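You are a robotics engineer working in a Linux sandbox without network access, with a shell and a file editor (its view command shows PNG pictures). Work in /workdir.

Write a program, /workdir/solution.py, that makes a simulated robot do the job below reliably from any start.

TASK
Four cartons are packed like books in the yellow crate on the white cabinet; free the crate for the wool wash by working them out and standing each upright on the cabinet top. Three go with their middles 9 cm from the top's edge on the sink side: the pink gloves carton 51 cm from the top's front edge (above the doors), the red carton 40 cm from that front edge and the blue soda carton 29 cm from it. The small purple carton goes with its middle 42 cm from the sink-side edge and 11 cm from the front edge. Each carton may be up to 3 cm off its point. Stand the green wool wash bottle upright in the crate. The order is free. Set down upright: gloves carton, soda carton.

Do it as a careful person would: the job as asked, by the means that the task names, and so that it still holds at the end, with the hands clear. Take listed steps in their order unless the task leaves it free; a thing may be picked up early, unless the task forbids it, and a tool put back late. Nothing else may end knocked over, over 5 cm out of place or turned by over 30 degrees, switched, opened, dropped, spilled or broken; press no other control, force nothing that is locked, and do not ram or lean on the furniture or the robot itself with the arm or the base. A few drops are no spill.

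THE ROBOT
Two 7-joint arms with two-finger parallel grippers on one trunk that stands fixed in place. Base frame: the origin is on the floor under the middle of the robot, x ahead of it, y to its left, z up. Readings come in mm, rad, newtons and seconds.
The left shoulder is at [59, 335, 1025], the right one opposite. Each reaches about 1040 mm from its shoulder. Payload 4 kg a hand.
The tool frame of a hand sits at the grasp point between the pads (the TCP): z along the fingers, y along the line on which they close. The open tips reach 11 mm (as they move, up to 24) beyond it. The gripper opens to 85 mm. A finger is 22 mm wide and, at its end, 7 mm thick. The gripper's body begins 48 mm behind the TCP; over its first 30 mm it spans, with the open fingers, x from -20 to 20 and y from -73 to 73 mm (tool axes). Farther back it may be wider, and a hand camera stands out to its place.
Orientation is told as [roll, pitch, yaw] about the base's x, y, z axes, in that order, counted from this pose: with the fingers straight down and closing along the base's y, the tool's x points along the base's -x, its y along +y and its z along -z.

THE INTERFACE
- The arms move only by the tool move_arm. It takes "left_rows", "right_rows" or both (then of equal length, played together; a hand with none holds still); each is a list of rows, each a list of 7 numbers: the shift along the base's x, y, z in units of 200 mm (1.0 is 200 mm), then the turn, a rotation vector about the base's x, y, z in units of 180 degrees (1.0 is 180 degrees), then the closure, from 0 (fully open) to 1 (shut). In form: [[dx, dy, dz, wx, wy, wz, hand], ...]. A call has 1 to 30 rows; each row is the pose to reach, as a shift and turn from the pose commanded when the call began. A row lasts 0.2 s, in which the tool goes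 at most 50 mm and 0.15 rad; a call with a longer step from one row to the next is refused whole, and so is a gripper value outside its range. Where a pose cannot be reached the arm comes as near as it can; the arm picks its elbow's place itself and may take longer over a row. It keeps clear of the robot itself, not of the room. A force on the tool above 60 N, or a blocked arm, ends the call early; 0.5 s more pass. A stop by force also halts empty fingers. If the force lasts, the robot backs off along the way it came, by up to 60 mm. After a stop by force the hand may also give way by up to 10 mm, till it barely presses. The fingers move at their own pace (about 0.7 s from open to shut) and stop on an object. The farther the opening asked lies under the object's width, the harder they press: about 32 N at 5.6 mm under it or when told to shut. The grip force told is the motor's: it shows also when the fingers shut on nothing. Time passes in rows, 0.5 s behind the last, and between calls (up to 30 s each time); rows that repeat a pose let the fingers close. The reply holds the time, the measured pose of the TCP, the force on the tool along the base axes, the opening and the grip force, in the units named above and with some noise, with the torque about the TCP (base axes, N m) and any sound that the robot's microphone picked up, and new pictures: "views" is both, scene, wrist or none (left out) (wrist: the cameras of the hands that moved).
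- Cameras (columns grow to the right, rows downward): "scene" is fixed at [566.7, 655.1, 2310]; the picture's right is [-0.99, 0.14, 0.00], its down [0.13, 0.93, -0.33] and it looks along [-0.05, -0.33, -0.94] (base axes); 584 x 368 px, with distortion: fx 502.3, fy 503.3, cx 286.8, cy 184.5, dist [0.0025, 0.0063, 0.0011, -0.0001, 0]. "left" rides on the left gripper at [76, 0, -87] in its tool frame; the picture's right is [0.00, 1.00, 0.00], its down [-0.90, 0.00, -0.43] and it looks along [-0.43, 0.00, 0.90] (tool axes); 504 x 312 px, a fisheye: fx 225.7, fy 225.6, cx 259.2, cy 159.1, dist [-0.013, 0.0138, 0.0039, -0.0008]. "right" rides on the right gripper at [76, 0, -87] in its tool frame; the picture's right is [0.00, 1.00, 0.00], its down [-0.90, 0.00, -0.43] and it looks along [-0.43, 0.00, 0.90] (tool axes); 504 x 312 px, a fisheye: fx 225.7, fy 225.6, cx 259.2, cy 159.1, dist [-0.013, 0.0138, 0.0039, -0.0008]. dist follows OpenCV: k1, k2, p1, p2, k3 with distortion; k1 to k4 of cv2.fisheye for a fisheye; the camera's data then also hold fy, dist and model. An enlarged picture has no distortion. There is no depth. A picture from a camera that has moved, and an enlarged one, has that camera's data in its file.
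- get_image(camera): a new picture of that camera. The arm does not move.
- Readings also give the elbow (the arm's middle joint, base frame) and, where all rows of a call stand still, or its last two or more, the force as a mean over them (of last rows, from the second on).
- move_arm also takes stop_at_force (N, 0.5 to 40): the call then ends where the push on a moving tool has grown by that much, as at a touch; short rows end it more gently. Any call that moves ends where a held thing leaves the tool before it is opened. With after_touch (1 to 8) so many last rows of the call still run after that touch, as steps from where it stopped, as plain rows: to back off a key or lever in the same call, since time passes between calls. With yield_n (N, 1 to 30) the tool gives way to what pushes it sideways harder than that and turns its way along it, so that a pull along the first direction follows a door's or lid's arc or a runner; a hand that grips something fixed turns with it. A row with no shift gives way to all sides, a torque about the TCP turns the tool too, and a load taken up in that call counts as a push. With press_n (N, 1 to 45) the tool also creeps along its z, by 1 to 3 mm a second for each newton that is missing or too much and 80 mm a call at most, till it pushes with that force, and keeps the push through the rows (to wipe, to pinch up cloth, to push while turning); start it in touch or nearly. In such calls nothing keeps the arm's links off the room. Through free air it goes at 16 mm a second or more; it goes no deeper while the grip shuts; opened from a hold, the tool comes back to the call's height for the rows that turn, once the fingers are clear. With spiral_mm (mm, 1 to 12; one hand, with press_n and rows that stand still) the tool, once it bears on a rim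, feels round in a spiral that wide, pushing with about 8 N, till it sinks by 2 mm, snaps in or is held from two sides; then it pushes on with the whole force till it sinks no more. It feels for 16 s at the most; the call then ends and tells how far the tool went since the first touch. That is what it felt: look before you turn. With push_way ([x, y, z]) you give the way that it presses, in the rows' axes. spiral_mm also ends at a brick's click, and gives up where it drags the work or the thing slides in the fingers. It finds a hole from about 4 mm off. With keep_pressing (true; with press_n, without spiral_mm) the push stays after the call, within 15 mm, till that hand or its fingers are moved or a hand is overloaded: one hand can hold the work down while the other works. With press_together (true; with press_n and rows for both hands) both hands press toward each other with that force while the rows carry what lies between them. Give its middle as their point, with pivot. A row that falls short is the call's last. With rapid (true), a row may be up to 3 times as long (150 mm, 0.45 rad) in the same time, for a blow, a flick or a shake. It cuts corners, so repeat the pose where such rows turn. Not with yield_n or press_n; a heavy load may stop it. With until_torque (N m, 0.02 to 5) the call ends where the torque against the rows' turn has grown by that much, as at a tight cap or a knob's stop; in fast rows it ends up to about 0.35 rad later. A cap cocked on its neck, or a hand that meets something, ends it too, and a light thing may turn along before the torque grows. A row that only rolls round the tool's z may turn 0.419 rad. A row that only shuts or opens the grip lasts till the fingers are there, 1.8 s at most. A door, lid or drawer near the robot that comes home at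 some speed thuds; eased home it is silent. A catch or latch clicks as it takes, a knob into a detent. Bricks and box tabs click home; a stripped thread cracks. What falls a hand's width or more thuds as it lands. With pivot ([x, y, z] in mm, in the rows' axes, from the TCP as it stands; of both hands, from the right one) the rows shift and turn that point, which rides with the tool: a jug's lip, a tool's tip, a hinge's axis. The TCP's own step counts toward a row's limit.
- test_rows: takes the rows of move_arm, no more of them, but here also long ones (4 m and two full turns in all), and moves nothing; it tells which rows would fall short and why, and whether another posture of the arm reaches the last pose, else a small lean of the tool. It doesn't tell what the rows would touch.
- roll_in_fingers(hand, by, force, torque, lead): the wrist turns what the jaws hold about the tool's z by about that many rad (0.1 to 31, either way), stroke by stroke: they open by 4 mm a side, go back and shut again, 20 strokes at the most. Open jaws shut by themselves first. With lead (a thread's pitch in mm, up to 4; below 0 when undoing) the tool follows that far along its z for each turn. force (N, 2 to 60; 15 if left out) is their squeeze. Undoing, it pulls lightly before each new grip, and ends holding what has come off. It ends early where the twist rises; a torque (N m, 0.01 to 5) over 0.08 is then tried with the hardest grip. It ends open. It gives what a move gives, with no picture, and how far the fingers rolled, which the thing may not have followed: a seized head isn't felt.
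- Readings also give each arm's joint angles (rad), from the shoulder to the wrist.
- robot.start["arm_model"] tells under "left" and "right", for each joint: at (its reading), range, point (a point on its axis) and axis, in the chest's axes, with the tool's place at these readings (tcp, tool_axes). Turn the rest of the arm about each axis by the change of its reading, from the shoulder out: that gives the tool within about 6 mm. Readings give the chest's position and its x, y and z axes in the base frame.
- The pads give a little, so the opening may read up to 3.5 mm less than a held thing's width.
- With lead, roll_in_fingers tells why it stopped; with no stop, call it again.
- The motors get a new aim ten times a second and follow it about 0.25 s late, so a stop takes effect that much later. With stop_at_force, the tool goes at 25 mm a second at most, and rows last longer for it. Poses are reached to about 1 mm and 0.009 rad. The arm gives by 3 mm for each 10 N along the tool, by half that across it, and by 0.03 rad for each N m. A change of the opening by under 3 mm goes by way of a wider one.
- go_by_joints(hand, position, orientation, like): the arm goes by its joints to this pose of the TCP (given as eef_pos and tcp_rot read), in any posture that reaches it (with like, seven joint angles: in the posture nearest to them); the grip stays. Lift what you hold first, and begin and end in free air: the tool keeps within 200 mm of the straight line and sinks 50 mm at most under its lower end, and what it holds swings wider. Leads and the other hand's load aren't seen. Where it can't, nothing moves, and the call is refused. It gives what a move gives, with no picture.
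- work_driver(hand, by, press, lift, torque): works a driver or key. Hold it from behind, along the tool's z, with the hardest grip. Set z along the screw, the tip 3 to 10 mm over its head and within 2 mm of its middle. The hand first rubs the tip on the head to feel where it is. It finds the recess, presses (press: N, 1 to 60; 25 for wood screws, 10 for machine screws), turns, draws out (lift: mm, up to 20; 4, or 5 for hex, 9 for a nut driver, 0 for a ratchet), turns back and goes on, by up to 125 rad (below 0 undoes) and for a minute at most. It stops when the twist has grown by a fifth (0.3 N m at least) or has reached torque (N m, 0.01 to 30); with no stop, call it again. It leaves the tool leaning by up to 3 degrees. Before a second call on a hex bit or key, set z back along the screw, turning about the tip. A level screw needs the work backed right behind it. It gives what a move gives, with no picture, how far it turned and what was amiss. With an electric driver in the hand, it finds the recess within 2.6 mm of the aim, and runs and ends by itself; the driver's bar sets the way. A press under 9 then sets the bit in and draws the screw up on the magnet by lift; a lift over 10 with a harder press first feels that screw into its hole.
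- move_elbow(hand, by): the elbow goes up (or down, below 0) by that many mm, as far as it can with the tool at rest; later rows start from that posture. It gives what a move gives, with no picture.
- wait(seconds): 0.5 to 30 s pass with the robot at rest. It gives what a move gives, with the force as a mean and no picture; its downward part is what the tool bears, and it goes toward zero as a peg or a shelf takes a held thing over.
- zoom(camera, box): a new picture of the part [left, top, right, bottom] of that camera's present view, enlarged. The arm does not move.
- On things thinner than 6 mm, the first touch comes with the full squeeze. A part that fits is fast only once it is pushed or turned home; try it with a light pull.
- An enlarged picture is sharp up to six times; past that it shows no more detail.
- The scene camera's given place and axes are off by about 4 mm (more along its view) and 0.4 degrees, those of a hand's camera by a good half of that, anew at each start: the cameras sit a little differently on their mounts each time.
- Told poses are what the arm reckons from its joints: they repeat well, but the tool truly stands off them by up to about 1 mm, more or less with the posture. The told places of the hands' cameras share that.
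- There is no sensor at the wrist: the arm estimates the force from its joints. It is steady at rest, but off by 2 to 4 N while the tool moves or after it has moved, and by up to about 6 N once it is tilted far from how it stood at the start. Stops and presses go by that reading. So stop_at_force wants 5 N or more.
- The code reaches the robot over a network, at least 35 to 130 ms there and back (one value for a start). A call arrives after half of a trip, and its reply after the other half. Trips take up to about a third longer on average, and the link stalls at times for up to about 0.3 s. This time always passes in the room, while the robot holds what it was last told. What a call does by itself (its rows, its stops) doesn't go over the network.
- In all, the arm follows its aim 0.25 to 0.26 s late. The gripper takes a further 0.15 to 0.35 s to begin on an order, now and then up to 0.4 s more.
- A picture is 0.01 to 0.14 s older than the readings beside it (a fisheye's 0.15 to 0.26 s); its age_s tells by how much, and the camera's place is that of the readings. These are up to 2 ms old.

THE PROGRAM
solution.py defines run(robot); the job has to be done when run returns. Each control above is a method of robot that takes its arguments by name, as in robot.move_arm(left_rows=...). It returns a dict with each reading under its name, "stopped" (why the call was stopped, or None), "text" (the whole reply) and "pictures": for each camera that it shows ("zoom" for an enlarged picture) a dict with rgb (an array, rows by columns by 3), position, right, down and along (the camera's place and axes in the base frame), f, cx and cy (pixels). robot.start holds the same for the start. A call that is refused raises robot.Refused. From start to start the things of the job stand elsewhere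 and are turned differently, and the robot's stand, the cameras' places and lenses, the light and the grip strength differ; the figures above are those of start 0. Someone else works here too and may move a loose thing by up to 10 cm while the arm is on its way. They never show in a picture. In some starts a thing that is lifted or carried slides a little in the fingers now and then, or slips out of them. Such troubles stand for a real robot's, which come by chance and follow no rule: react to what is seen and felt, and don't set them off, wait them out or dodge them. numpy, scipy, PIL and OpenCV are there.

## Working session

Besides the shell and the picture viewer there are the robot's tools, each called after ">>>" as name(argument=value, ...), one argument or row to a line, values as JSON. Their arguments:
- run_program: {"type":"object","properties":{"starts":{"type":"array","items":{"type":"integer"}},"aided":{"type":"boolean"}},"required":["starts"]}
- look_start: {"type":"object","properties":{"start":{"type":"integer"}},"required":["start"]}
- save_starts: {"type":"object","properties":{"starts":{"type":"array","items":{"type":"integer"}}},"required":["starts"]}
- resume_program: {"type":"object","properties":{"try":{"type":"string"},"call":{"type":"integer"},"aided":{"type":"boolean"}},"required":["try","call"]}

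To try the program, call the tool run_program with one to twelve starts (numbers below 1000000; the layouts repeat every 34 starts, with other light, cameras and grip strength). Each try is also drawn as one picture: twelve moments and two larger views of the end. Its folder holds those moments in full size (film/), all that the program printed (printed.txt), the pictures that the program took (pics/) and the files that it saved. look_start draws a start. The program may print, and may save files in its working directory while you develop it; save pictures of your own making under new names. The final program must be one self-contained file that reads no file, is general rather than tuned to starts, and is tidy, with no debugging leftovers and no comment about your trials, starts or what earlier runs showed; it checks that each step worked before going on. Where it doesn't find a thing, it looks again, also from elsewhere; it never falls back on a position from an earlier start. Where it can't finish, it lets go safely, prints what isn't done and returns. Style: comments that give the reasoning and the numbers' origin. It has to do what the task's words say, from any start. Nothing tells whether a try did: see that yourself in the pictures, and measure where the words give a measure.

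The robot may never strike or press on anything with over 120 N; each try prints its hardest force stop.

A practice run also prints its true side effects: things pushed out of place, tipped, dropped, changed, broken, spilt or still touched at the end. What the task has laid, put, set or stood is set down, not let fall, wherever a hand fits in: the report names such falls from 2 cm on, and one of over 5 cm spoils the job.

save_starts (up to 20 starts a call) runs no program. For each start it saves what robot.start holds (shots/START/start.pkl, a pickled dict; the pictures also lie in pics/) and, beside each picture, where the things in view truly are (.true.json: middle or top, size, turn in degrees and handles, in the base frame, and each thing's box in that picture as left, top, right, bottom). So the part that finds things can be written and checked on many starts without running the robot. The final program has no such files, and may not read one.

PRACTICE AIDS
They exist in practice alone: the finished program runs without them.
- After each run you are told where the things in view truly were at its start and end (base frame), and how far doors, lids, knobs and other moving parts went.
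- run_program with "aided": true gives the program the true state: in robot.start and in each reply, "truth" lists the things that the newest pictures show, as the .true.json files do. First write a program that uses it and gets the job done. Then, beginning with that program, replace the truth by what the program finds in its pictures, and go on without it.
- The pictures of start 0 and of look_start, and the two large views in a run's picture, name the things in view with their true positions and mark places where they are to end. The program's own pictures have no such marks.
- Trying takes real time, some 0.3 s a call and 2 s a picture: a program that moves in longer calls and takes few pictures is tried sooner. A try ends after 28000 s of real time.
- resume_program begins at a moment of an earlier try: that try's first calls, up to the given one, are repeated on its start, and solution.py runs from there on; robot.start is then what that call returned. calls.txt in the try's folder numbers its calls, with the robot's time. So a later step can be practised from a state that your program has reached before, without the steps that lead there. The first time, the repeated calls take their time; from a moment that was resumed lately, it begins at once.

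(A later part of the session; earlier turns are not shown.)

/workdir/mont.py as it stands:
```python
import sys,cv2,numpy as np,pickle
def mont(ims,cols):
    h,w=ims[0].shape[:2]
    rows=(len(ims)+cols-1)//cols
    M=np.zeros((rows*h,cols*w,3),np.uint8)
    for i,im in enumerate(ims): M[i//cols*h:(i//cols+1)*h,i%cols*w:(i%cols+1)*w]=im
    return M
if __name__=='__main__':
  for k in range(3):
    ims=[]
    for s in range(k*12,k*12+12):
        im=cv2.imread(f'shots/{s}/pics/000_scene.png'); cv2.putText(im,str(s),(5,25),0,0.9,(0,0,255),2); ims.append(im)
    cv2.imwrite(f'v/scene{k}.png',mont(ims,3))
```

View /workdir/v/scene0.png

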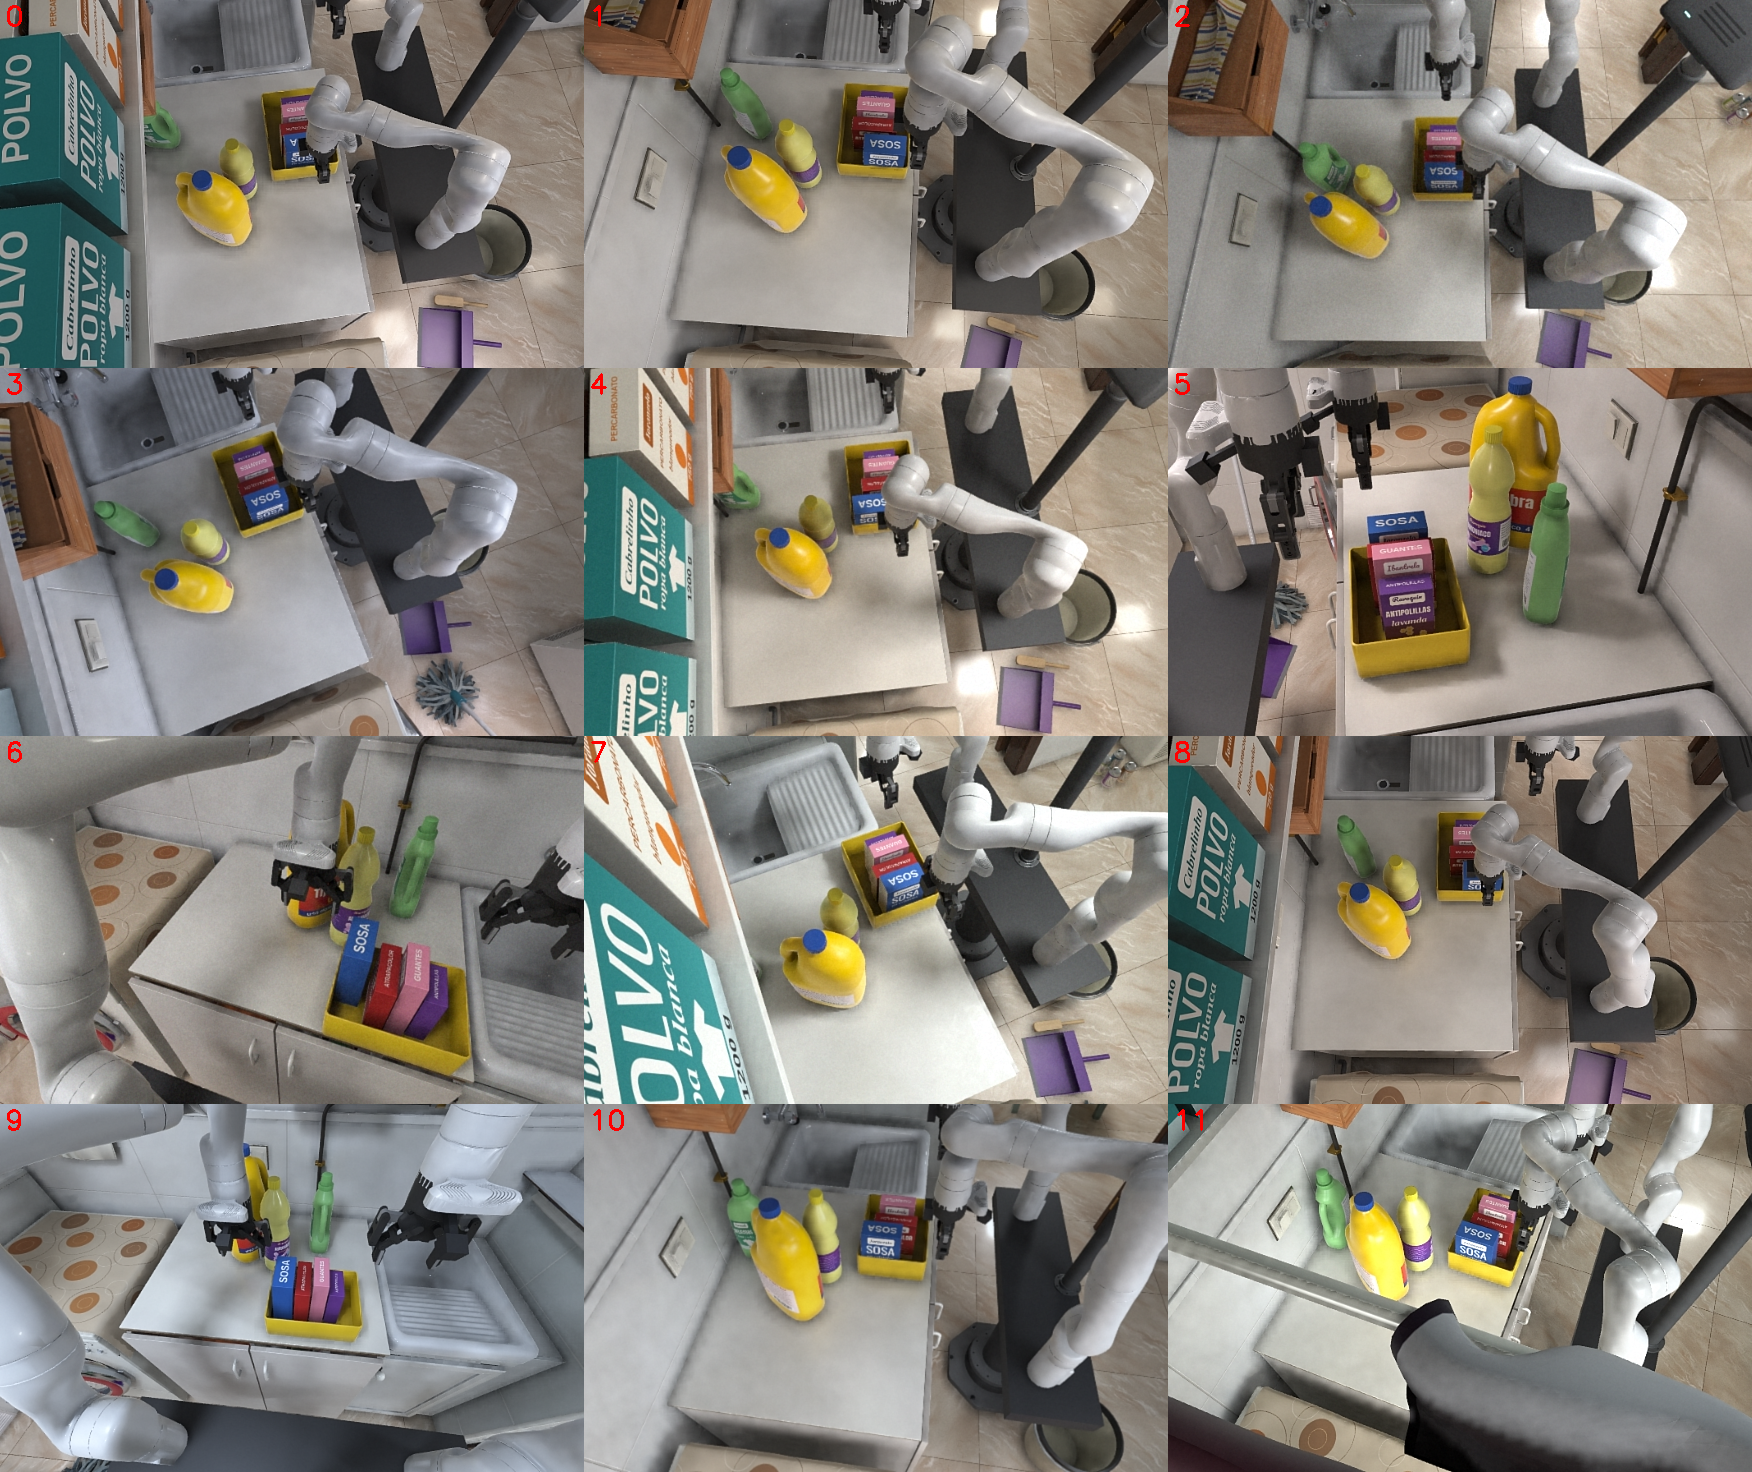

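View /workdir/v/scene1.png

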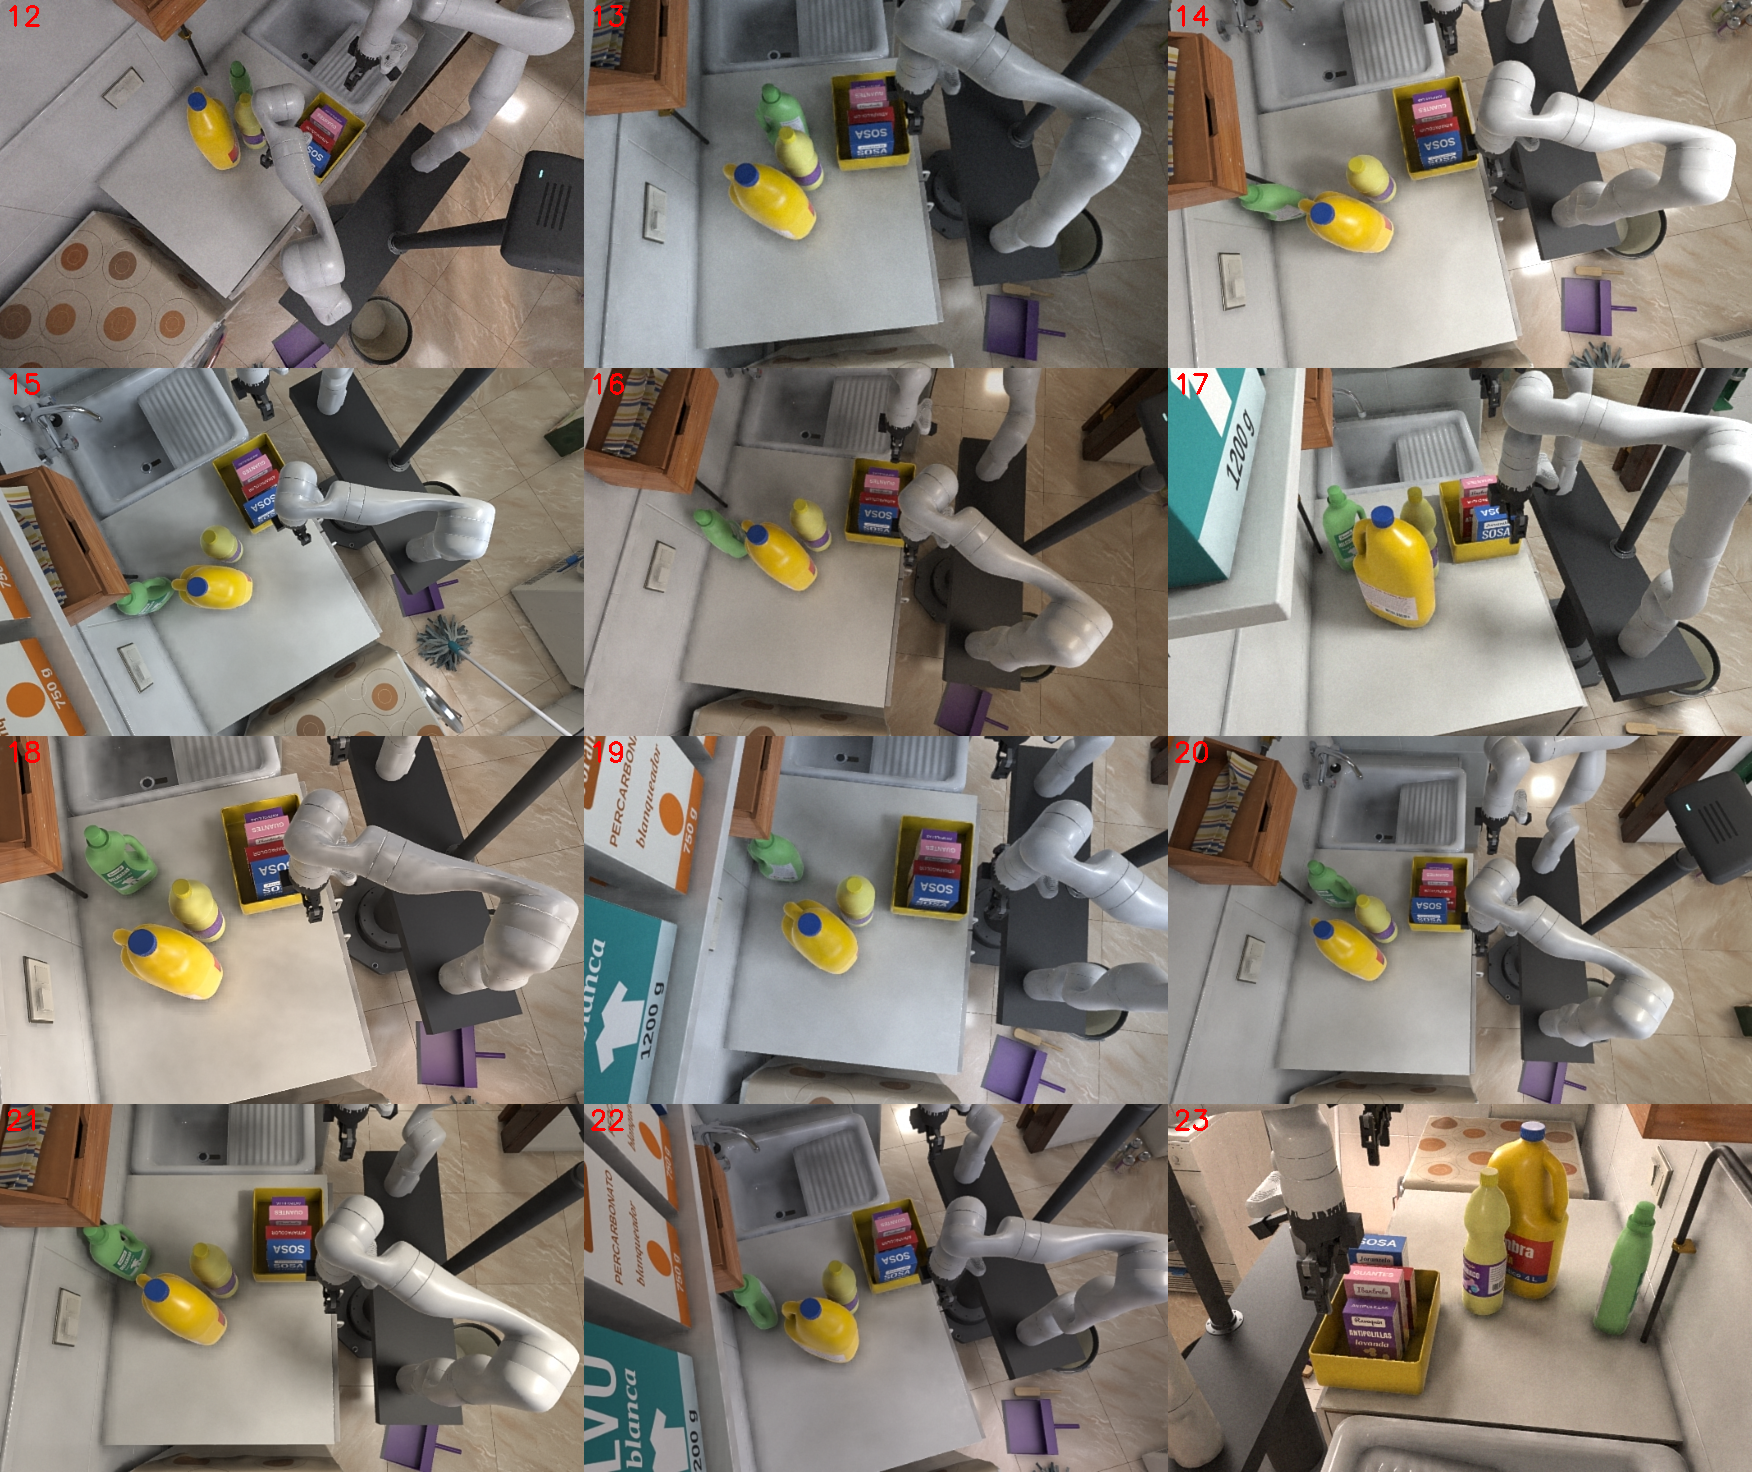

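View /workdir/v/scene2.png

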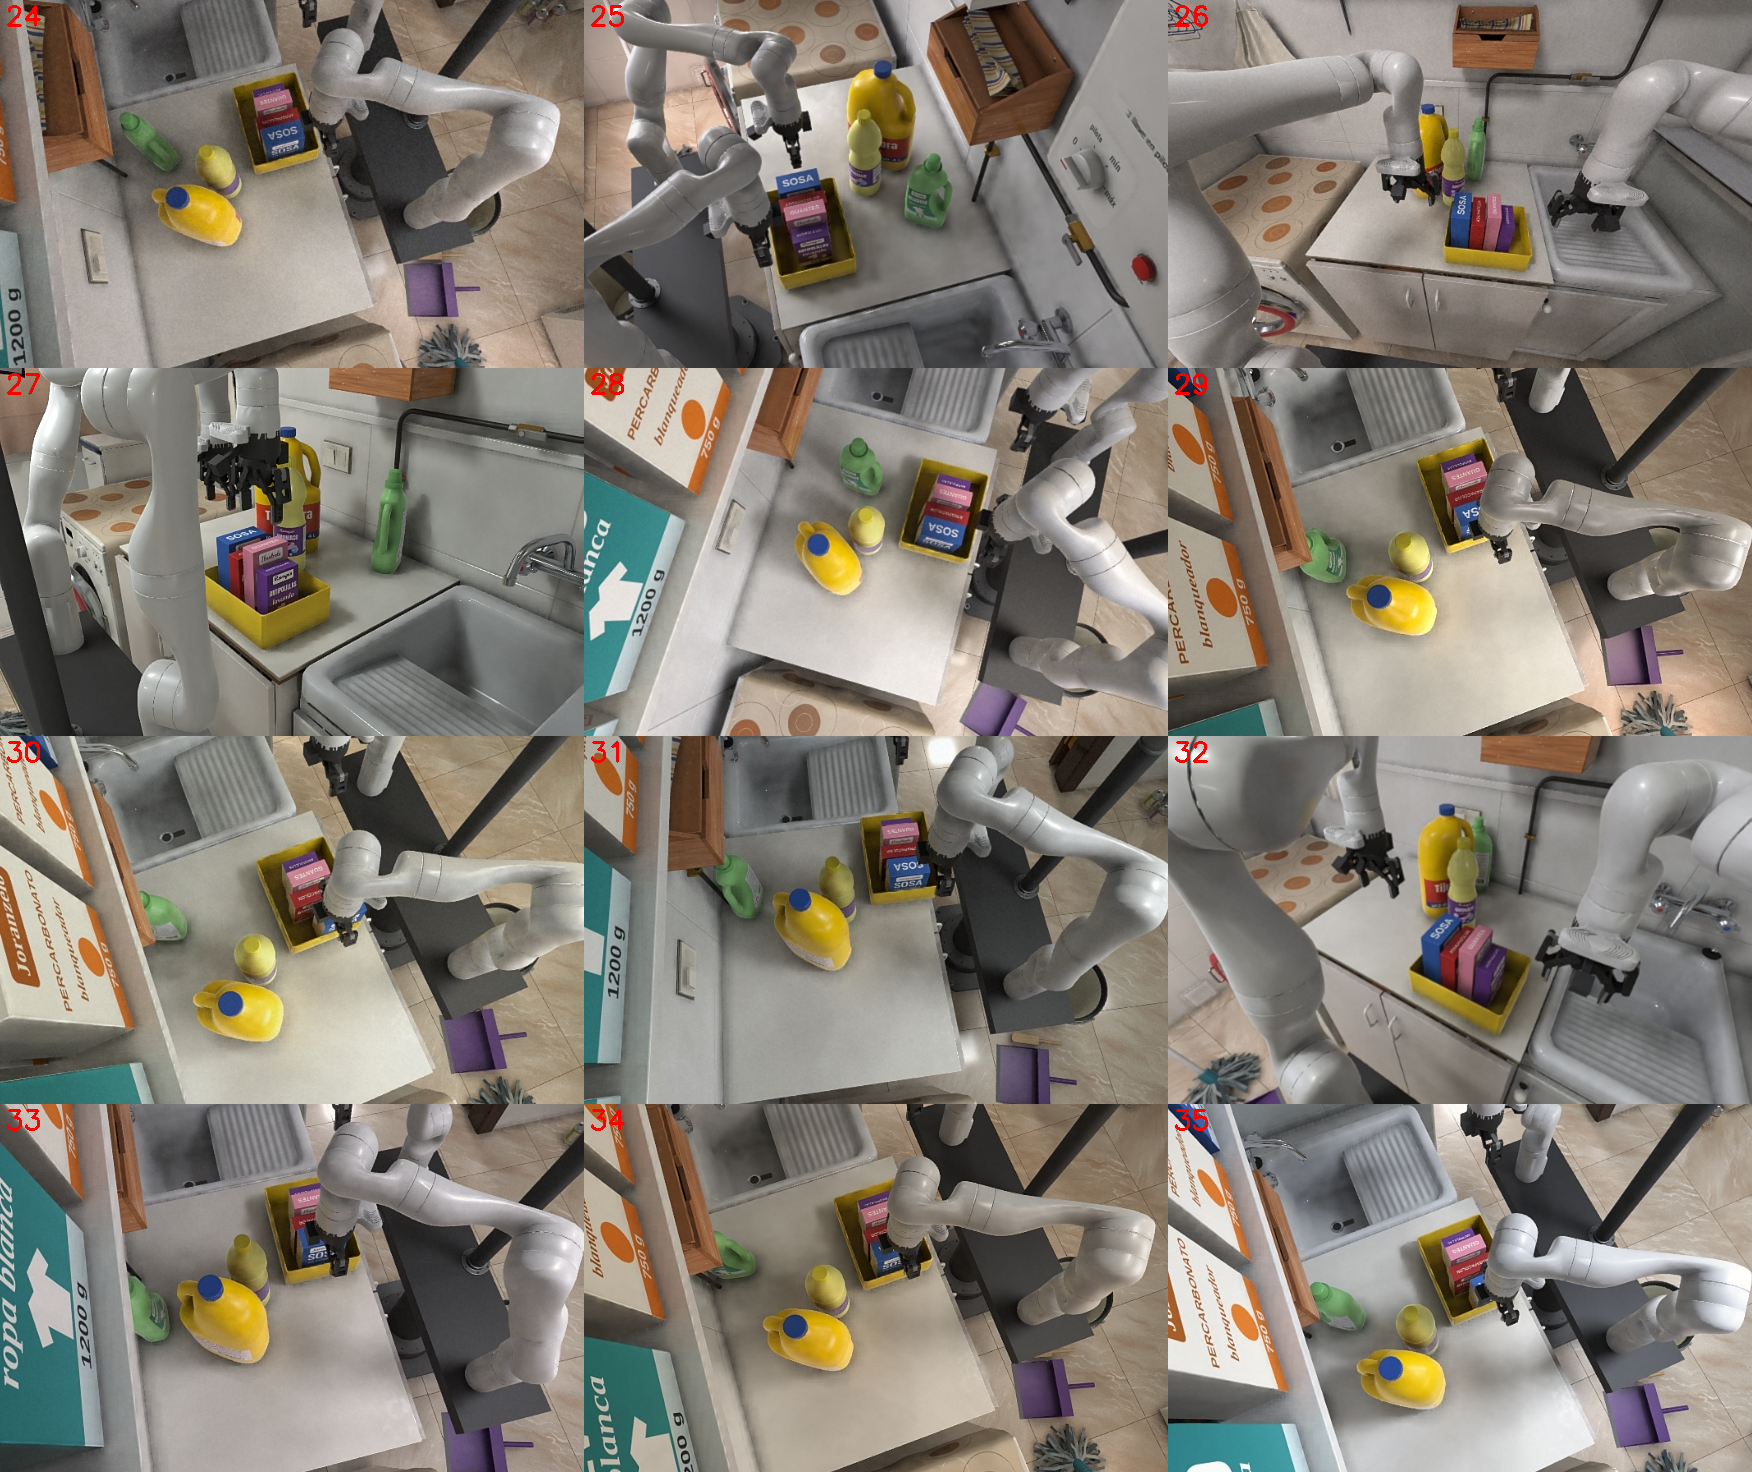

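```bash
cd /workdir; cat > summ.py <<'E'
import json,glob,pickle
import numpy as np
def truth(s):
    th={}
    for c in ['left','right','scene']:
        for t in json.load(open(f'shots/{s}/pics/000_{c}.true.json'))['things']: th[t['name']]=t
    return th
if __name__=='__main__':
  names=set()
  for s in range(40):
    th=truth(s); names|=set(th)
    top=np.array(th['white cabinet top']['top']); cr=np.array(th['can crate']['centre'])
    o=top[:2]-[290,380]
    def rel(n,o):
        if n not in th: return 'NA'
        t=th[n]; p=np.array(t['centre'])[:2]-o[:2]; return '%4d,%4d,%4d'%(p[0],p[1],t['yaw'])
    print('%2d'%s,'corner',o,th['white cabinet top']['yaw'],'crate',rel('can crate',o),'| soda',rel('washing soda box',cr),'| red',rel('colour catcher box',cr),'| pink',rel('gloves box',cr),'| purp',rel('moth sachet box',cr),'| amm',rel('ammonia bottle',cr),'| wool',rel('wool wash bottle',o))
  print(names)
E
python3 summ.py
```

```text
 0 corner [ 330. -230.] -90.0 crate  110, 229, -90 | soda    0,  85,   0 | red    0,  33,   0 | pink    0, -11,   0 | purp    0, -55,   0 | amm  192, 135, -49 | wool  533, 166, -12
 1 corner [ 330. -230.] -90.0 crate  110, 215, -90 | soda  -31,  98,   0 | red    0,  33,   0 | pink    0, -11,   0 | purp    0, -55,   0 | amm  192, 135, -49 | wool  481, 197, 144
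 2 corner [ 330. -230.] -90.0 crate  110, 229, -90 | soda    0,  85,   0 | red    0,  33,   0 | pink    0, -11,   0 | purp    0, -55,   0 | amm  192, 135, -49 | wool  467, 281,  75
 3 corner [ 330. -230.] -90.0 crate  110, 177, -90 | soda    0,  85,   0 | red    0,  33,   0 | pink    0, -11,   0 | purp    0, -55,   0 | amm  192, 135, -49 | wool  493, 172, 123
 4 corner [ 330. -230.] -90.0 crate  110, 187, -90 | soda   36,  98,   0 | red    0,  32,   0 | pink    0, -12,   0 | purp    0, -56,   0 | amm  192, 134, -49 | wool  543, 158,  -8
 5 corner [ 380. -230.] -90.0 crate  110, 221, -90 | soda    0,  85,   0 | red    0,  33,   0 | pink    0, -11,   0 | purp    0, -55,   0 | amm  192, 135, -49 | wool  378, 211,-107
 6 corner [ 330. -230.] -90.0 crate   80, 150, -90 | soda   40,  95,   0 | red   -1,  33,   0 | pink   -1, -11,   0 | purp   -1, -55,   0 | amm  191, 135, -49 | wool  443, 151,   2
 7 corner [ 380. -180.] -90.0 crate   77, 150, -90 | soda    0,  85,   0 | red    0,  33,   0 | pink    0, -11,   0 | purp    0, -55,   0 | amm  192, 135, -49 | wool  566, 289,-141
 8 corner [ 380. -280.] -90.0 crate  110, 203, -90 | soda  -33,  98,   0 | red    0,  33,   0 | pink    0, -11,   0 | purp    0, -55,   0 | amm  192, 135, -49 | wool  451, 201, 122
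 9 corner [ 330. -230.] -90.0 crate  110, 205, -90 | soda    0,  85,   0 | red    0,  33,   0 | pink    0, -11,   0 | purp    0, -55,   0 | amm  192, 135, -49 | wool  424, 192,   5
10 corner [ 430. -180.] -90.0 crate  110, 194, -90 | soda   33,  94,   0 | red    0,  33,   0 | pink    0, -11,   0 | purp    0, -55,   0 | amm  192, 135, -49 | wool  519, 273,   4
11 corner [ 380. -280.] -90.0 crate  110, 207, -90 | soda   22,  96,   0 | red    0,  33,   0 | pink    0, -11,   0 | purp    0, -55,   0 | amm  192, 135, -49 | wool  567, 342, -88
12 corner [ 330. -230.] -90.0 crate   84, 150, -90 | soda  -25,  94,   0 | red    0,  33,   0 | pink    0, -11,   0 | purp    0, -55,   0 | amm  192, 135, -49 | wool  378, 212, -35
13 corner [ 330. -230.] -90.0 crate  110, 208, -90 | soda    5,  93,   0 | red    0,  33,   0 | pink    0, -11,   0 | purp    0, -55,   0 | amm  192, 135, -49 | wool  351, 211,-175
14 corner [ 330. -130.] -90.0 crate   92, 150, -90 | soda    0,  85,   0 | red    0,  33,   0 | pink    0, -11,   0 | purp    0, -55,   0 | amm  192, 135, -49 | wool  555, 285,-180
15 corner [ 380. -280.] -90.0 crate   88, 150, -90 | soda   25,  93,   0 | red    0,  33,   0 | pink    0, -11,   0 | purp    0, -55,   0 | amm  192, 135, -49 | wool  553, 298,  20
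16 corner [ 380. -230.] -90.0 crate   72, 150, -90 | soda    0,  85,   0 | red    0,  33,   0 | pink    0, -11,   0 | purp    0, -55,   0 | amm  192, 135, -49 | wool  530, 325, 126
17 corner [ 330. -280.] -90.0 crate  110, 199, -90 | soda  -19,  99,   0 | red    0,  33,   0 | pink    0, -11,   0 | purp    0, -55,   0 | amm  192, 135, -49 | wool  487, 247,  30
18 corner [ 380. -280.] -90.0 crate  110, 218, -90 | soda    0,  85,   0 | red    0,  33,   0 | pink    0, -11,   0 | purp    0, -55,   0 | amm  192, 135, -49 | wool  459, 184,  25
19 corner [ 330. -180.] -90.0 crate  110, 234, -90 | soda    0,  85,   0 | red    0,  33,   0 | pink    0, -11,   0 | purp    0, -55,   0 | amm  192, 135, -49 | wool  528, 270, 180
20 corner [ 380. -280.] -90.0 crate  110, 177, -90 | soda   24,  93,   0 | red    0,  33,   0 | pink    0, -11,   0 | purp    0, -55,   0 | amm  192, 135, -49 | wool  469, 190,   1
21 corner [ 330. -280.] -90.0 crate  110, 200, -90 | soda    0,  85,   0 | red    0,  33,   0 | pink    0, -11,   0 | purp    0, -55,   0 | amm  192, 135, -49 | wool  566, 267,  69
22 corner [ 380. -180.] -90.0 crate   78, 150, -90 | soda   21,  95,   0 | red    0,  33,   0 | pink    0, -11,   0 | purp    0, -55,   0 | amm  192, 135, -49 | wool  516, 245, -88Traceback (most recent call last):
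  File "/workdir/summ.py", line 12, in <module>
    top=np.array(th['white cabinet top']['top']); cr=np.array(th['can crate']['centre'])
                 ~~^^^^^^^^^^^^^^^^^^^^^
KeyError: 'white cabinet top'
```

```bash
cd /workdir; python3 - <<'E'
import re
s=open('summ.py').read()
s=s.replace("top=np.array(th['white cabinet top']['top']);","th.setdefault('white cabinet top',{'top':[290,380,0],'yaw':999}); top=np.array(th['white cabinet top']['top']);")
open('summ.py','w').write(s)
E
python3 summ.py | tail -19; python3 - <<'E'
import cv2,numpy as np
from mont import mont
ims=[]
for s in [1,5,6,10,14,26]:
    for c in ['left','right']:
        im=cv2.imread(f'shots/{s}/pics/000_{c}.png'); cv2.putText(im,str(s),(5,25),0,0.9,(0,0,255),2); ims.append(im)
cv2.imwrite('v/w.png',mont(ims,4))
E
python3 - <<'E'
import pickle,numpy as np
for s in range(40):
    d=pickle.load(open(f'/workdir/shots/{s}/start.pkl','rb'))
    p=d['pictures']['scene']; l=d['pictures']['left']
    print(s,p['position'].round(),p['along'].round(2),p['f'],p['model'],p['rgb'].shape,'|',l['f'],l['model'],l['rgb'].shape,d['left_eef_pos'],d['right_eef_pos'],d['left_tcp_rot'],d['right_tcp_rot'])
E
```

```text
22 corner [ 380. -180.] -90.0 crate   78, 150, -90 | soda   21,  95,   0 | red    0,  33,   0 | pink    0, -11,   0 | purp    0, -55,   0 | amm  192, 135, -49 | wool  516, 245, -88
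23 corner [0 0] 999 crate  396,-130, -90 | soda  -21,  99,   0 | red    0,  33,   0 | pink    0, -11,   0 | purp    0, -55,   0 | amm  192, 135, -49 | wool  871,  -8,-110
24 corner [ 330. -230.] -90.0 crate  110, 188, -90 | soda    0,  85,   0 | red    0,  33,   0 | pink    0, -11,   0 | purp    0, -55,   0 | amm  192, 135, -49 | wool  472, 174, -58
25 corner [ 330. -230.] -90.0 crate  110, 209, -90 | soda    0,  85,   0 | red    0,  33,   0 | pink    0, -11,   0 | purp    0, -55,   0 | amm  192, 135, -49 | wool  441, 197, 145
26 corner [ 380. -230.] -90.0 crate  110, 188, -90 | soda    0,  85,   0 | red    0,  33,   0 | pink    0, -11,   0 | purp    0, -55,   0 | amm  192, 135, -49 | wool  486, 245, -10
27 corner [ 330. -230.] -90.0 crate  110, 194, -90 | soda    0,  85,   0 | red    0,  33,   0 | pink    0, -11,   0 | purp    0, -55,   0 | amm  192, 135, -49 | wool  524, 164,  24
28 corner [ 330. -230.] -90.0 crate  110, 236, -90 | soda    0,  85,   0 | red    0,  33,   0 | pink    0, -11,   0 | purp    0, -55,   0 | amm  192, 135, -49 | wool  366, 197,  -6
29 corner [ 330. -230.] -90.0 crate  110, 187, -90 | soda    0,  85,   0 | red    0,  33,   0 | pink    0, -11,   0 | purp    0, -55,   0 | amm  192, 135, -49 | wool  517, 232,  74
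30 corner [ 330. -230.] -90.0 crate  109, 236, -90 | soda  -40,  98,   0 | red    1,  33,   0 | pink    1, -11,   0 | purp    1, -55,   0 | amm  193, 135, -49 | wool  502, 168, 157
31 corner [0 0] 999 crate  392, -80, -90 | soda   -6,  94,   0 | red    0,  33,   0 | pink    0, -11,   0 | purp    0, -55,   0 | amm  192, 135, -49 | wool  859, -16,-107
32 corner [330.  70.] -90.0 crate  110, 174, -90 | soda    0,  85,   0 | red    0,  33,   0 | pink    0, -11,   0 | purp    0, -55,   0 | amm  192, 135, -49 | wool  553, 392, -73
33 corner [ 330. -330.] -90.0 crate  110, 189, -90 | soda    0,  85,   0 | red    0,  33,   0 | pink    0, -11,   0 | purp    0, -55,   0 | amm  192, 135, -49 | wool  566, 332,  88
34 corner [ 330. -230.] -90.0 crate  110, 229, -90 | soda    0,  85,   0 | red    0,  33,   0 | pink    0, -11,   0 | purp    0, -55,   0 | amm  192, 135, -49 | wool  533, 166, -12
35 corner [ 330. -230.] -90.0 crate  110, 215, -90 | soda  -31,  98,   0 | red    0,  33,   0 | pink    0, -11,   0 | purp    0, -55,   0 | amm  192, 135, -49 | wool  481, 197, 144
36 corner [ 330. -230.] -90.0 crate  110, 229, -90 | soda    0,  85,   0 | red    0,  33,   0 | pink    0, -11,   0 | purp    0, -55,   0 | amm  192, 135, -49 | wool  467, 281,  75
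37 corner [ 330. -230.] -90.0 crate  110, 177, -90 | soda    0,  85,   0 | red    0,  33,   0 | pink    0, -11,   0 | purp    0, -55,   0 | amm  192, 135, -49 | wool  493, 172, 123
38 corner [ 330. -230.] -90.0 crate  110, 187, -90 | soda   36,  98,   0 | red    0,  32,   0 | pink    0, -12,   0 | purp    0, -56,   0 | amm  192, 134, -49 | wool  543, 158,  -8
39 corner [ 380. -230.] -90.0 crate  110, 221, -90 | soda    0,  85,   0 | red    0,  33,   0 | pink    0, -11,   0 | purp    0, -55,   0 | amm  192, 135, -49 | wool  378, 212,-107
{'wool wash bottle cap', 'moth sachet box', 'ammonia bottle cap', 'bleach jug', 'washing soda box', 'gloves box', 'colour catcher box', 'wool wash bottle', 'ammonia bottle', 'white cabinet top', 'bleach jug cap', 'can crate'}
0 [ 567.  655. 2310.] [-0.05 -0.33 -0.94] 502.3 radial (368, 584, 3) | 225.7 fisheye (312, 504, 3) [421.4, 183.4, 1129.5] [323.6, -191.7, 1187.5] [0.0, 0.0, 0.0] [0.0, 0.0, 0.0]
1 [ 415.  517. 1998.] [ 0.02 -0.32 -0.95] 405.4 radial (368, 584, 3) | 225.7 fisheye (312, 504, 3) [344.3, 150.8, 1208.2] [427.1, -169.6, 1153.0] [0.0, 0.002, -0.002] [0.0, 0.002, 0.0]
2 [ 398.  421. 2015.] [ 0.   -0.29 -0.96] 362.5 radial (368, 584, 3) | 225.7 fisheye (312, 504, 3) [351.5, 133.8, 1154.3] [431.3, -159.6, 1108.1] [0.0, 0.0, 0.0] [0.0, 0.0, 0.0]
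3 [ 494.  335. 2045.] [-0.06 -0.15 -0.99] 390.9 radial (368, 584, 3) | 225.7 fisheye (312, 504, 3) [367.3, 81.5, 1202.3] [413.0, -201.5, 1134.4] [0.0, 0.0, 0.002] [0.0, 0.0, 0.0]
4 [ 527.  563. 2340.] [-0.03 -0.27 -0.96] 502.3 radial (368, 584, 3) | 225.7 fisheye (312, 504, 3) [424.2, 177.3, 1138.0] [412.9, -202.6, 1160.6] [0.0, 0.0, 0.0] [0.0, 0.0, 0.0]
5 [ 463. -693. 1590.] [ 0.14  0.76 -0.64] 495.9 radial (368, 584, 3) | 225.7 fisheye (312, 504, 3) [442.2, 125.3, 1130.3] [349.1, -140.6, 1205.1] [0.0, 0.0, 0.0] [0.0, 0.0, 0.0]
6 [  21.   27. 1507.] [ 0.66  0.23 -0.72] 308.9 radial (368, 584, 3) | 225.7 fisheye (312, 504, 3) [443.2, 123.3, 1108.1] [410.6, -208.5, 1158.5] [0.0, -0.002, 0.002] [0.002, -0.002, -0.002]
7 [ 723.  498. 2005.] [-0.14 -0.35 -0.93] 418.0 radial (368, 584, 3) | 225.7 fisheye (312, 504, 3) [425.1, 174.3, 1129.6] [434.1, -151.3, 1135.4] [0.0, 0.0, 0.0] [0.0, 0.0, 0.0]
8 [ 528.  566. 2341.] [ 0.   -0.3  -0.96] 502.3 radial (368, 584, 3) | 225.7 fisheye (312, 504, 3) [451.6, 86.2, 1108.0] [336.4, -168.4, 1213.9] [0.0, 0.0, 0.0] [0.0, 0.0, 0.0]
9 [  20.    9. 1499.] [ 0.61  0.07 -0.79] 235.1 radial (368, 584, 3) | 225.7 fisheye (312, 504, 3) [430.5, 161.8, 1108.0] [338.8, -164.1, 1208.5] [0.0, 0.0, 0.0] [0.002, 0.0, -0.002]
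10 [ 510.  824. 1834.] [ 0.08 -0.55 -0.83] 388.3 radial (368, 584, 3) | 225.7 fisheye (312, 504, 3) [420.5, 185.7, 1107.8] [433.1, -154.5, 1128.5] [0.0, 0.0, 0.0] [0.002, -0.002, 0.0]
11 [ 277.  799. 2160.] [ 0.18 -0.46 -0.87] 502.3 radial (368, 584, 3) | 225.7 fisheye (312, 504, 3) [368.5, 75.1, 1183.5] [340.1, -160.8, 1181.6] [0.0, 0.0, 0.0] [0.002, -0.002, -0.002]
12 [ 247.  310. 2029.] [ 0.13 -0.16 -0.98] 327.4 radial (368, 584, 3) | 225.7 fisheye (312, 504, 3) [450.0, 90.9, 1108.2] [405.6, -216.4, 1162.1] [0.0, 0.0, -0.003] [0.002, -0.002, 0.0]
13 [ 478.  478. 2006.] [-0.03 -0.27 -0.96] 411.9 radial (368, 584, 3) | 225.7 fisheye (312, 504, 3) [364.2, 93.4, 1205.6] [345.3, -149.2, 1183.5] [0.0, 0.0, 0.0] [0.002, -0.002, 0.0]
14 [ 446.  397. 2038.] [-0.04 -0.17 -0.98] 403.5 radial (368, 584, 3) | 225.7 fisheye (312, 504, 3) [324.1, 191.2, 1190.8] [353.3, -128.8, 1155.0] [0.0, 0.0, 0.0] [0.0, 0.0, 0.0]
15 [ 556.  204. 2050.] [-0.05 -0.08 -1.  ] 350.5 radial (368, 584, 3) | 225.7 fisheye (312, 504, 3) [455.7, 62.9, 1108.2] [379.0, -261.7, 1145.4] [0.0, -0.002, -0.002] [0.002, 0.0, -0.005]
16 [ 426.  354. 2038.] [ 0.03 -0.23 -0.97] 363.3 radial (368, 584, 3) | 225.7 fisheye (312, 504, 3) [361.4, 105.2, 1154.3] [421.6, -182.8, 1108.0] [0.0, 0.0, 0.0] [0.0, 0.0, 0.0]
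17 [ 669.  726. 1842.] [-0.12 -0.6  -0.79] 405.0 radial (368, 584, 3) | 225.7 fisheye (312, 504, 3) [432.8, 153.4, 1146.2] [387.4, -247.4, 1192.2] [0.0, 0.0, -0.002] [0.0, -0.002, 0.0]
18 [ 551.  372. 2025.] [-0.05 -0.23 -0.97] 465.5 radial (368, 584, 3) | 225.7 fisheye (312, 504, 3) [446.4, 110.0, 1107.9] [338.2, -164.5, 1196.4] [0.0, 0.0, -0.002] [0.0, 0.0, 0.0]
19 [ 584.  395. 2042.] [ 0.02 -0.15 -0.99] 420.5 radial (368, 584, 3) | 225.7 fisheye (312, 504, 3) [341.8, 159.7, 1171.7] [345.9, -149.8, 1165.7] [0.0, -0.004, 0.0] [0.0, -0.002, -0.002]
20 [ 420.  346. 2016.] [ 0.01 -0.3  -0.95] 325.1 radial (368, 584, 3) | 225.7 fisheye (312, 504, 3) [359.7, 109.8, 1172.9] [330.8, -178.9, 1179.8] [0.0, 0.0, 0.0] [0.0, 0.0, 0.0]
21 [ 444.  331. 2015.] [-0.   -0.22 -0.97] 397.2 radial (368, 584, 3) | 225.7 fisheye (312, 504, 3) [355.2, 125.7, 1168.5] [316.4, -203.9, 1205.4] [0.0, 0.0, 0.0] [0.002, 0.0, -0.002]
22 [ 653.  456. 2039.] [-0.08 -0.31 -0.95] 384.1 radial (368, 584, 3) | 225.7 fisheye (312, 504, 3) [417.0, 194.1, 1129.8] [329.4, -181.5, 1184.4] [0.0, -0.002, 0.0] [0.001, 0.0, 0.0]
23 [ 612. -776. 1576.] [-0.09  0.76 -0.65] 468.8 radial (368, 584, 3) | 225.7 fisheye (312, 504, 3) [360.4, 107.7, 1173.4] [375.1, -266.4, 1129.0] [0.0, 0.0, 0.0] [0.0, 0.0, 0.0]
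24 [ 531.  420. 2027.] [-0.06 -0.22 -0.97] 391.7 radial (368, 584, 3) | 225.7 fisheye (312, 504, 3) [360.2, 109.5, 1152.3] [322.5, -193.1, 1211.0] [0.0, 0.0, 0.002] [0.002, -0.002, 0.002]
25 [ 436. -671. 2132.] [ 0.14  0.52 -0.84] 502.3 radial (368, 584, 3) | 225.7 fisheye (312, 504, 3) [445.7, 114.2, 1108.2] [340.3, -159.7, 1177.8] [0.0, 0.0, 0.002] [0.0, 0.0, 0.0]
26 [  29.   10. 1516.] [ 0.76  0.09 -0.64] 218.9 radial (368, 584, 3) | 225.7 fisheye (312, 504, 3) [428.5, 168.0, 1107.7] [393.7, -237.5, 1108.0] [0.0, 0.0, -0.002] [0.0, 0.0, 0.0]
27 [-180. -878. 1534.] [ 0.57  0.7  -0.43] 502.3 radial (368, 584, 3) | 225.7 fisheye (312, 504, 3) [439.8, 133.6, 1107.6] [328.0, -184.0, 1203.0] [0.0, 0.002, 0.0] [0.0, 0.0, 0.0]
28 [ 556.  343. 2046.] [ 0.04 -0.15 -0.99] 392.1 radial (368, 584, 3) | 225.7 fisheye (312, 504, 3) [358.2, 117.3, 1203.1] [346.8, -146.3, 1198.3] [-0.002, -0.001, 0.002] [0.004, -0.002, 0.0]
29 [ 595.  318. 2049.] [-0.07 -0.19 -0.98] 428.1 radial (368, 584, 3) | 225.7 fisheye (312, 504, 3) [443.4, 124.0, 1108.2] [326.1, -186.8, 1196.6] [-0.002, -0.001, 0.0] [-0.002, 0.002, 0.0]
30 [ 637.  342. 2054.] [-0.1  -0.25 -0.96] 440.3 radial (368, 584, 3) | 225.7 fisheye (312, 504, 3) [439.3, 135.5, 1107.9] [338.0, -167.3, 1176.0] [0.0, 0.0, -0.002] [0.002, -0.002, -0.005]
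31 [ 556.  497. 2007.] [-0.04 -0.33 -0.94] 402.7 radial (368, 584, 3) | 225.7 fisheye (312, 504, 3) [355.9, 119.8, 1206.2] [385.8, -250.5, 1195.1] [0.0, -0.002, 0.002] [0.0, 0.0, -0.002]
32 [  17.   44. 1514.] [ 0.65  0.39 -0.65] 276.1 radial (368, 584, 3) | 225.7 fisheye (312, 504, 3) [401.9, 482.1, 1134.2] [375.9, 13.0, 1108.1] [0.002, 0.0, 0.0] [0.0, 0.0, 0.0]
33 [ 636.  404. 1987.] [-0.09 -0.34 -0.93] 439.0 radial (368, 584, 3) | 225.7 fisheye (312, 504, 3) [458.9, 36.2, 1141.5] [364.7, -279.9, 1193.0] [0.004, 0.0, 0.002] [0.0, 0.0, 0.0]
34 [ 605.  396. 2026.] [-0.08 -0.22 -0.97] 417.2 radial (368, 584, 3) | 225.7 fisheye (312, 504, 3) [441.9, 126.1, 1108.3] [325.9, -186.4, 1206.2] [0.0, 0.0, -0.002] [0.002, 0.0, 0.002]
35 [ 629.  363. 2047.] [-0.12 -0.27 -0.95] 420.0 radial (368, 584, 3) | 225.7 fisheye (312, 504, 3) [436.0, 146.2, 1108.1] [325.2, -190.1, 1200.6] [0.0, 0.0, -0.002] [0.0, 0.0, -0.002]
36 [ 532.  384. 2036.] [-0.04 -0.18 -0.98] 404.1 radial (368, 584, 3) | 225.7 fisheye (312, 504, 3) [414.1, 199.2, 1145.1] [329.2, -181.9, 1201.4] [0.0, 0.0, -0.002] [0.0, 0.0, 0.0]
37 [ 630.  411. 2026.] [-0.08 -0.28 -0.96] 443.2 radial (368, 584, 3) | 225.7 fisheye (312, 504, 3) [447.8, 106.3, 1130.2] [398.1, -230.1, 1108.3] [-0.002, 0.003, 0.006] [0.002, -0.002, 0.0]
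38 [ 671.  723. 1867.] [-0.1  -0.54 -0.84] 419.3 radial (368, 584, 3) | 225.7 fisheye (312, 504, 3) [435.2, 149.5, 1108.2] [414.1, -201.1, 1144.4] [0.0, 0.0, 0.0] [0.0, -0.002, -0.002]
39 [ 368.  336. 2019.] [ 0.08 -0.19 -0.98] 379.6 radial (368, 584, 3) | 225.7 fisheye (312, 504, 3) [345.5, 149.0, 1177.6] [327.9, -183.7, 1219.8] [0.0, 0.0, 0.0] [0.0, 0.0, 0.001]
```

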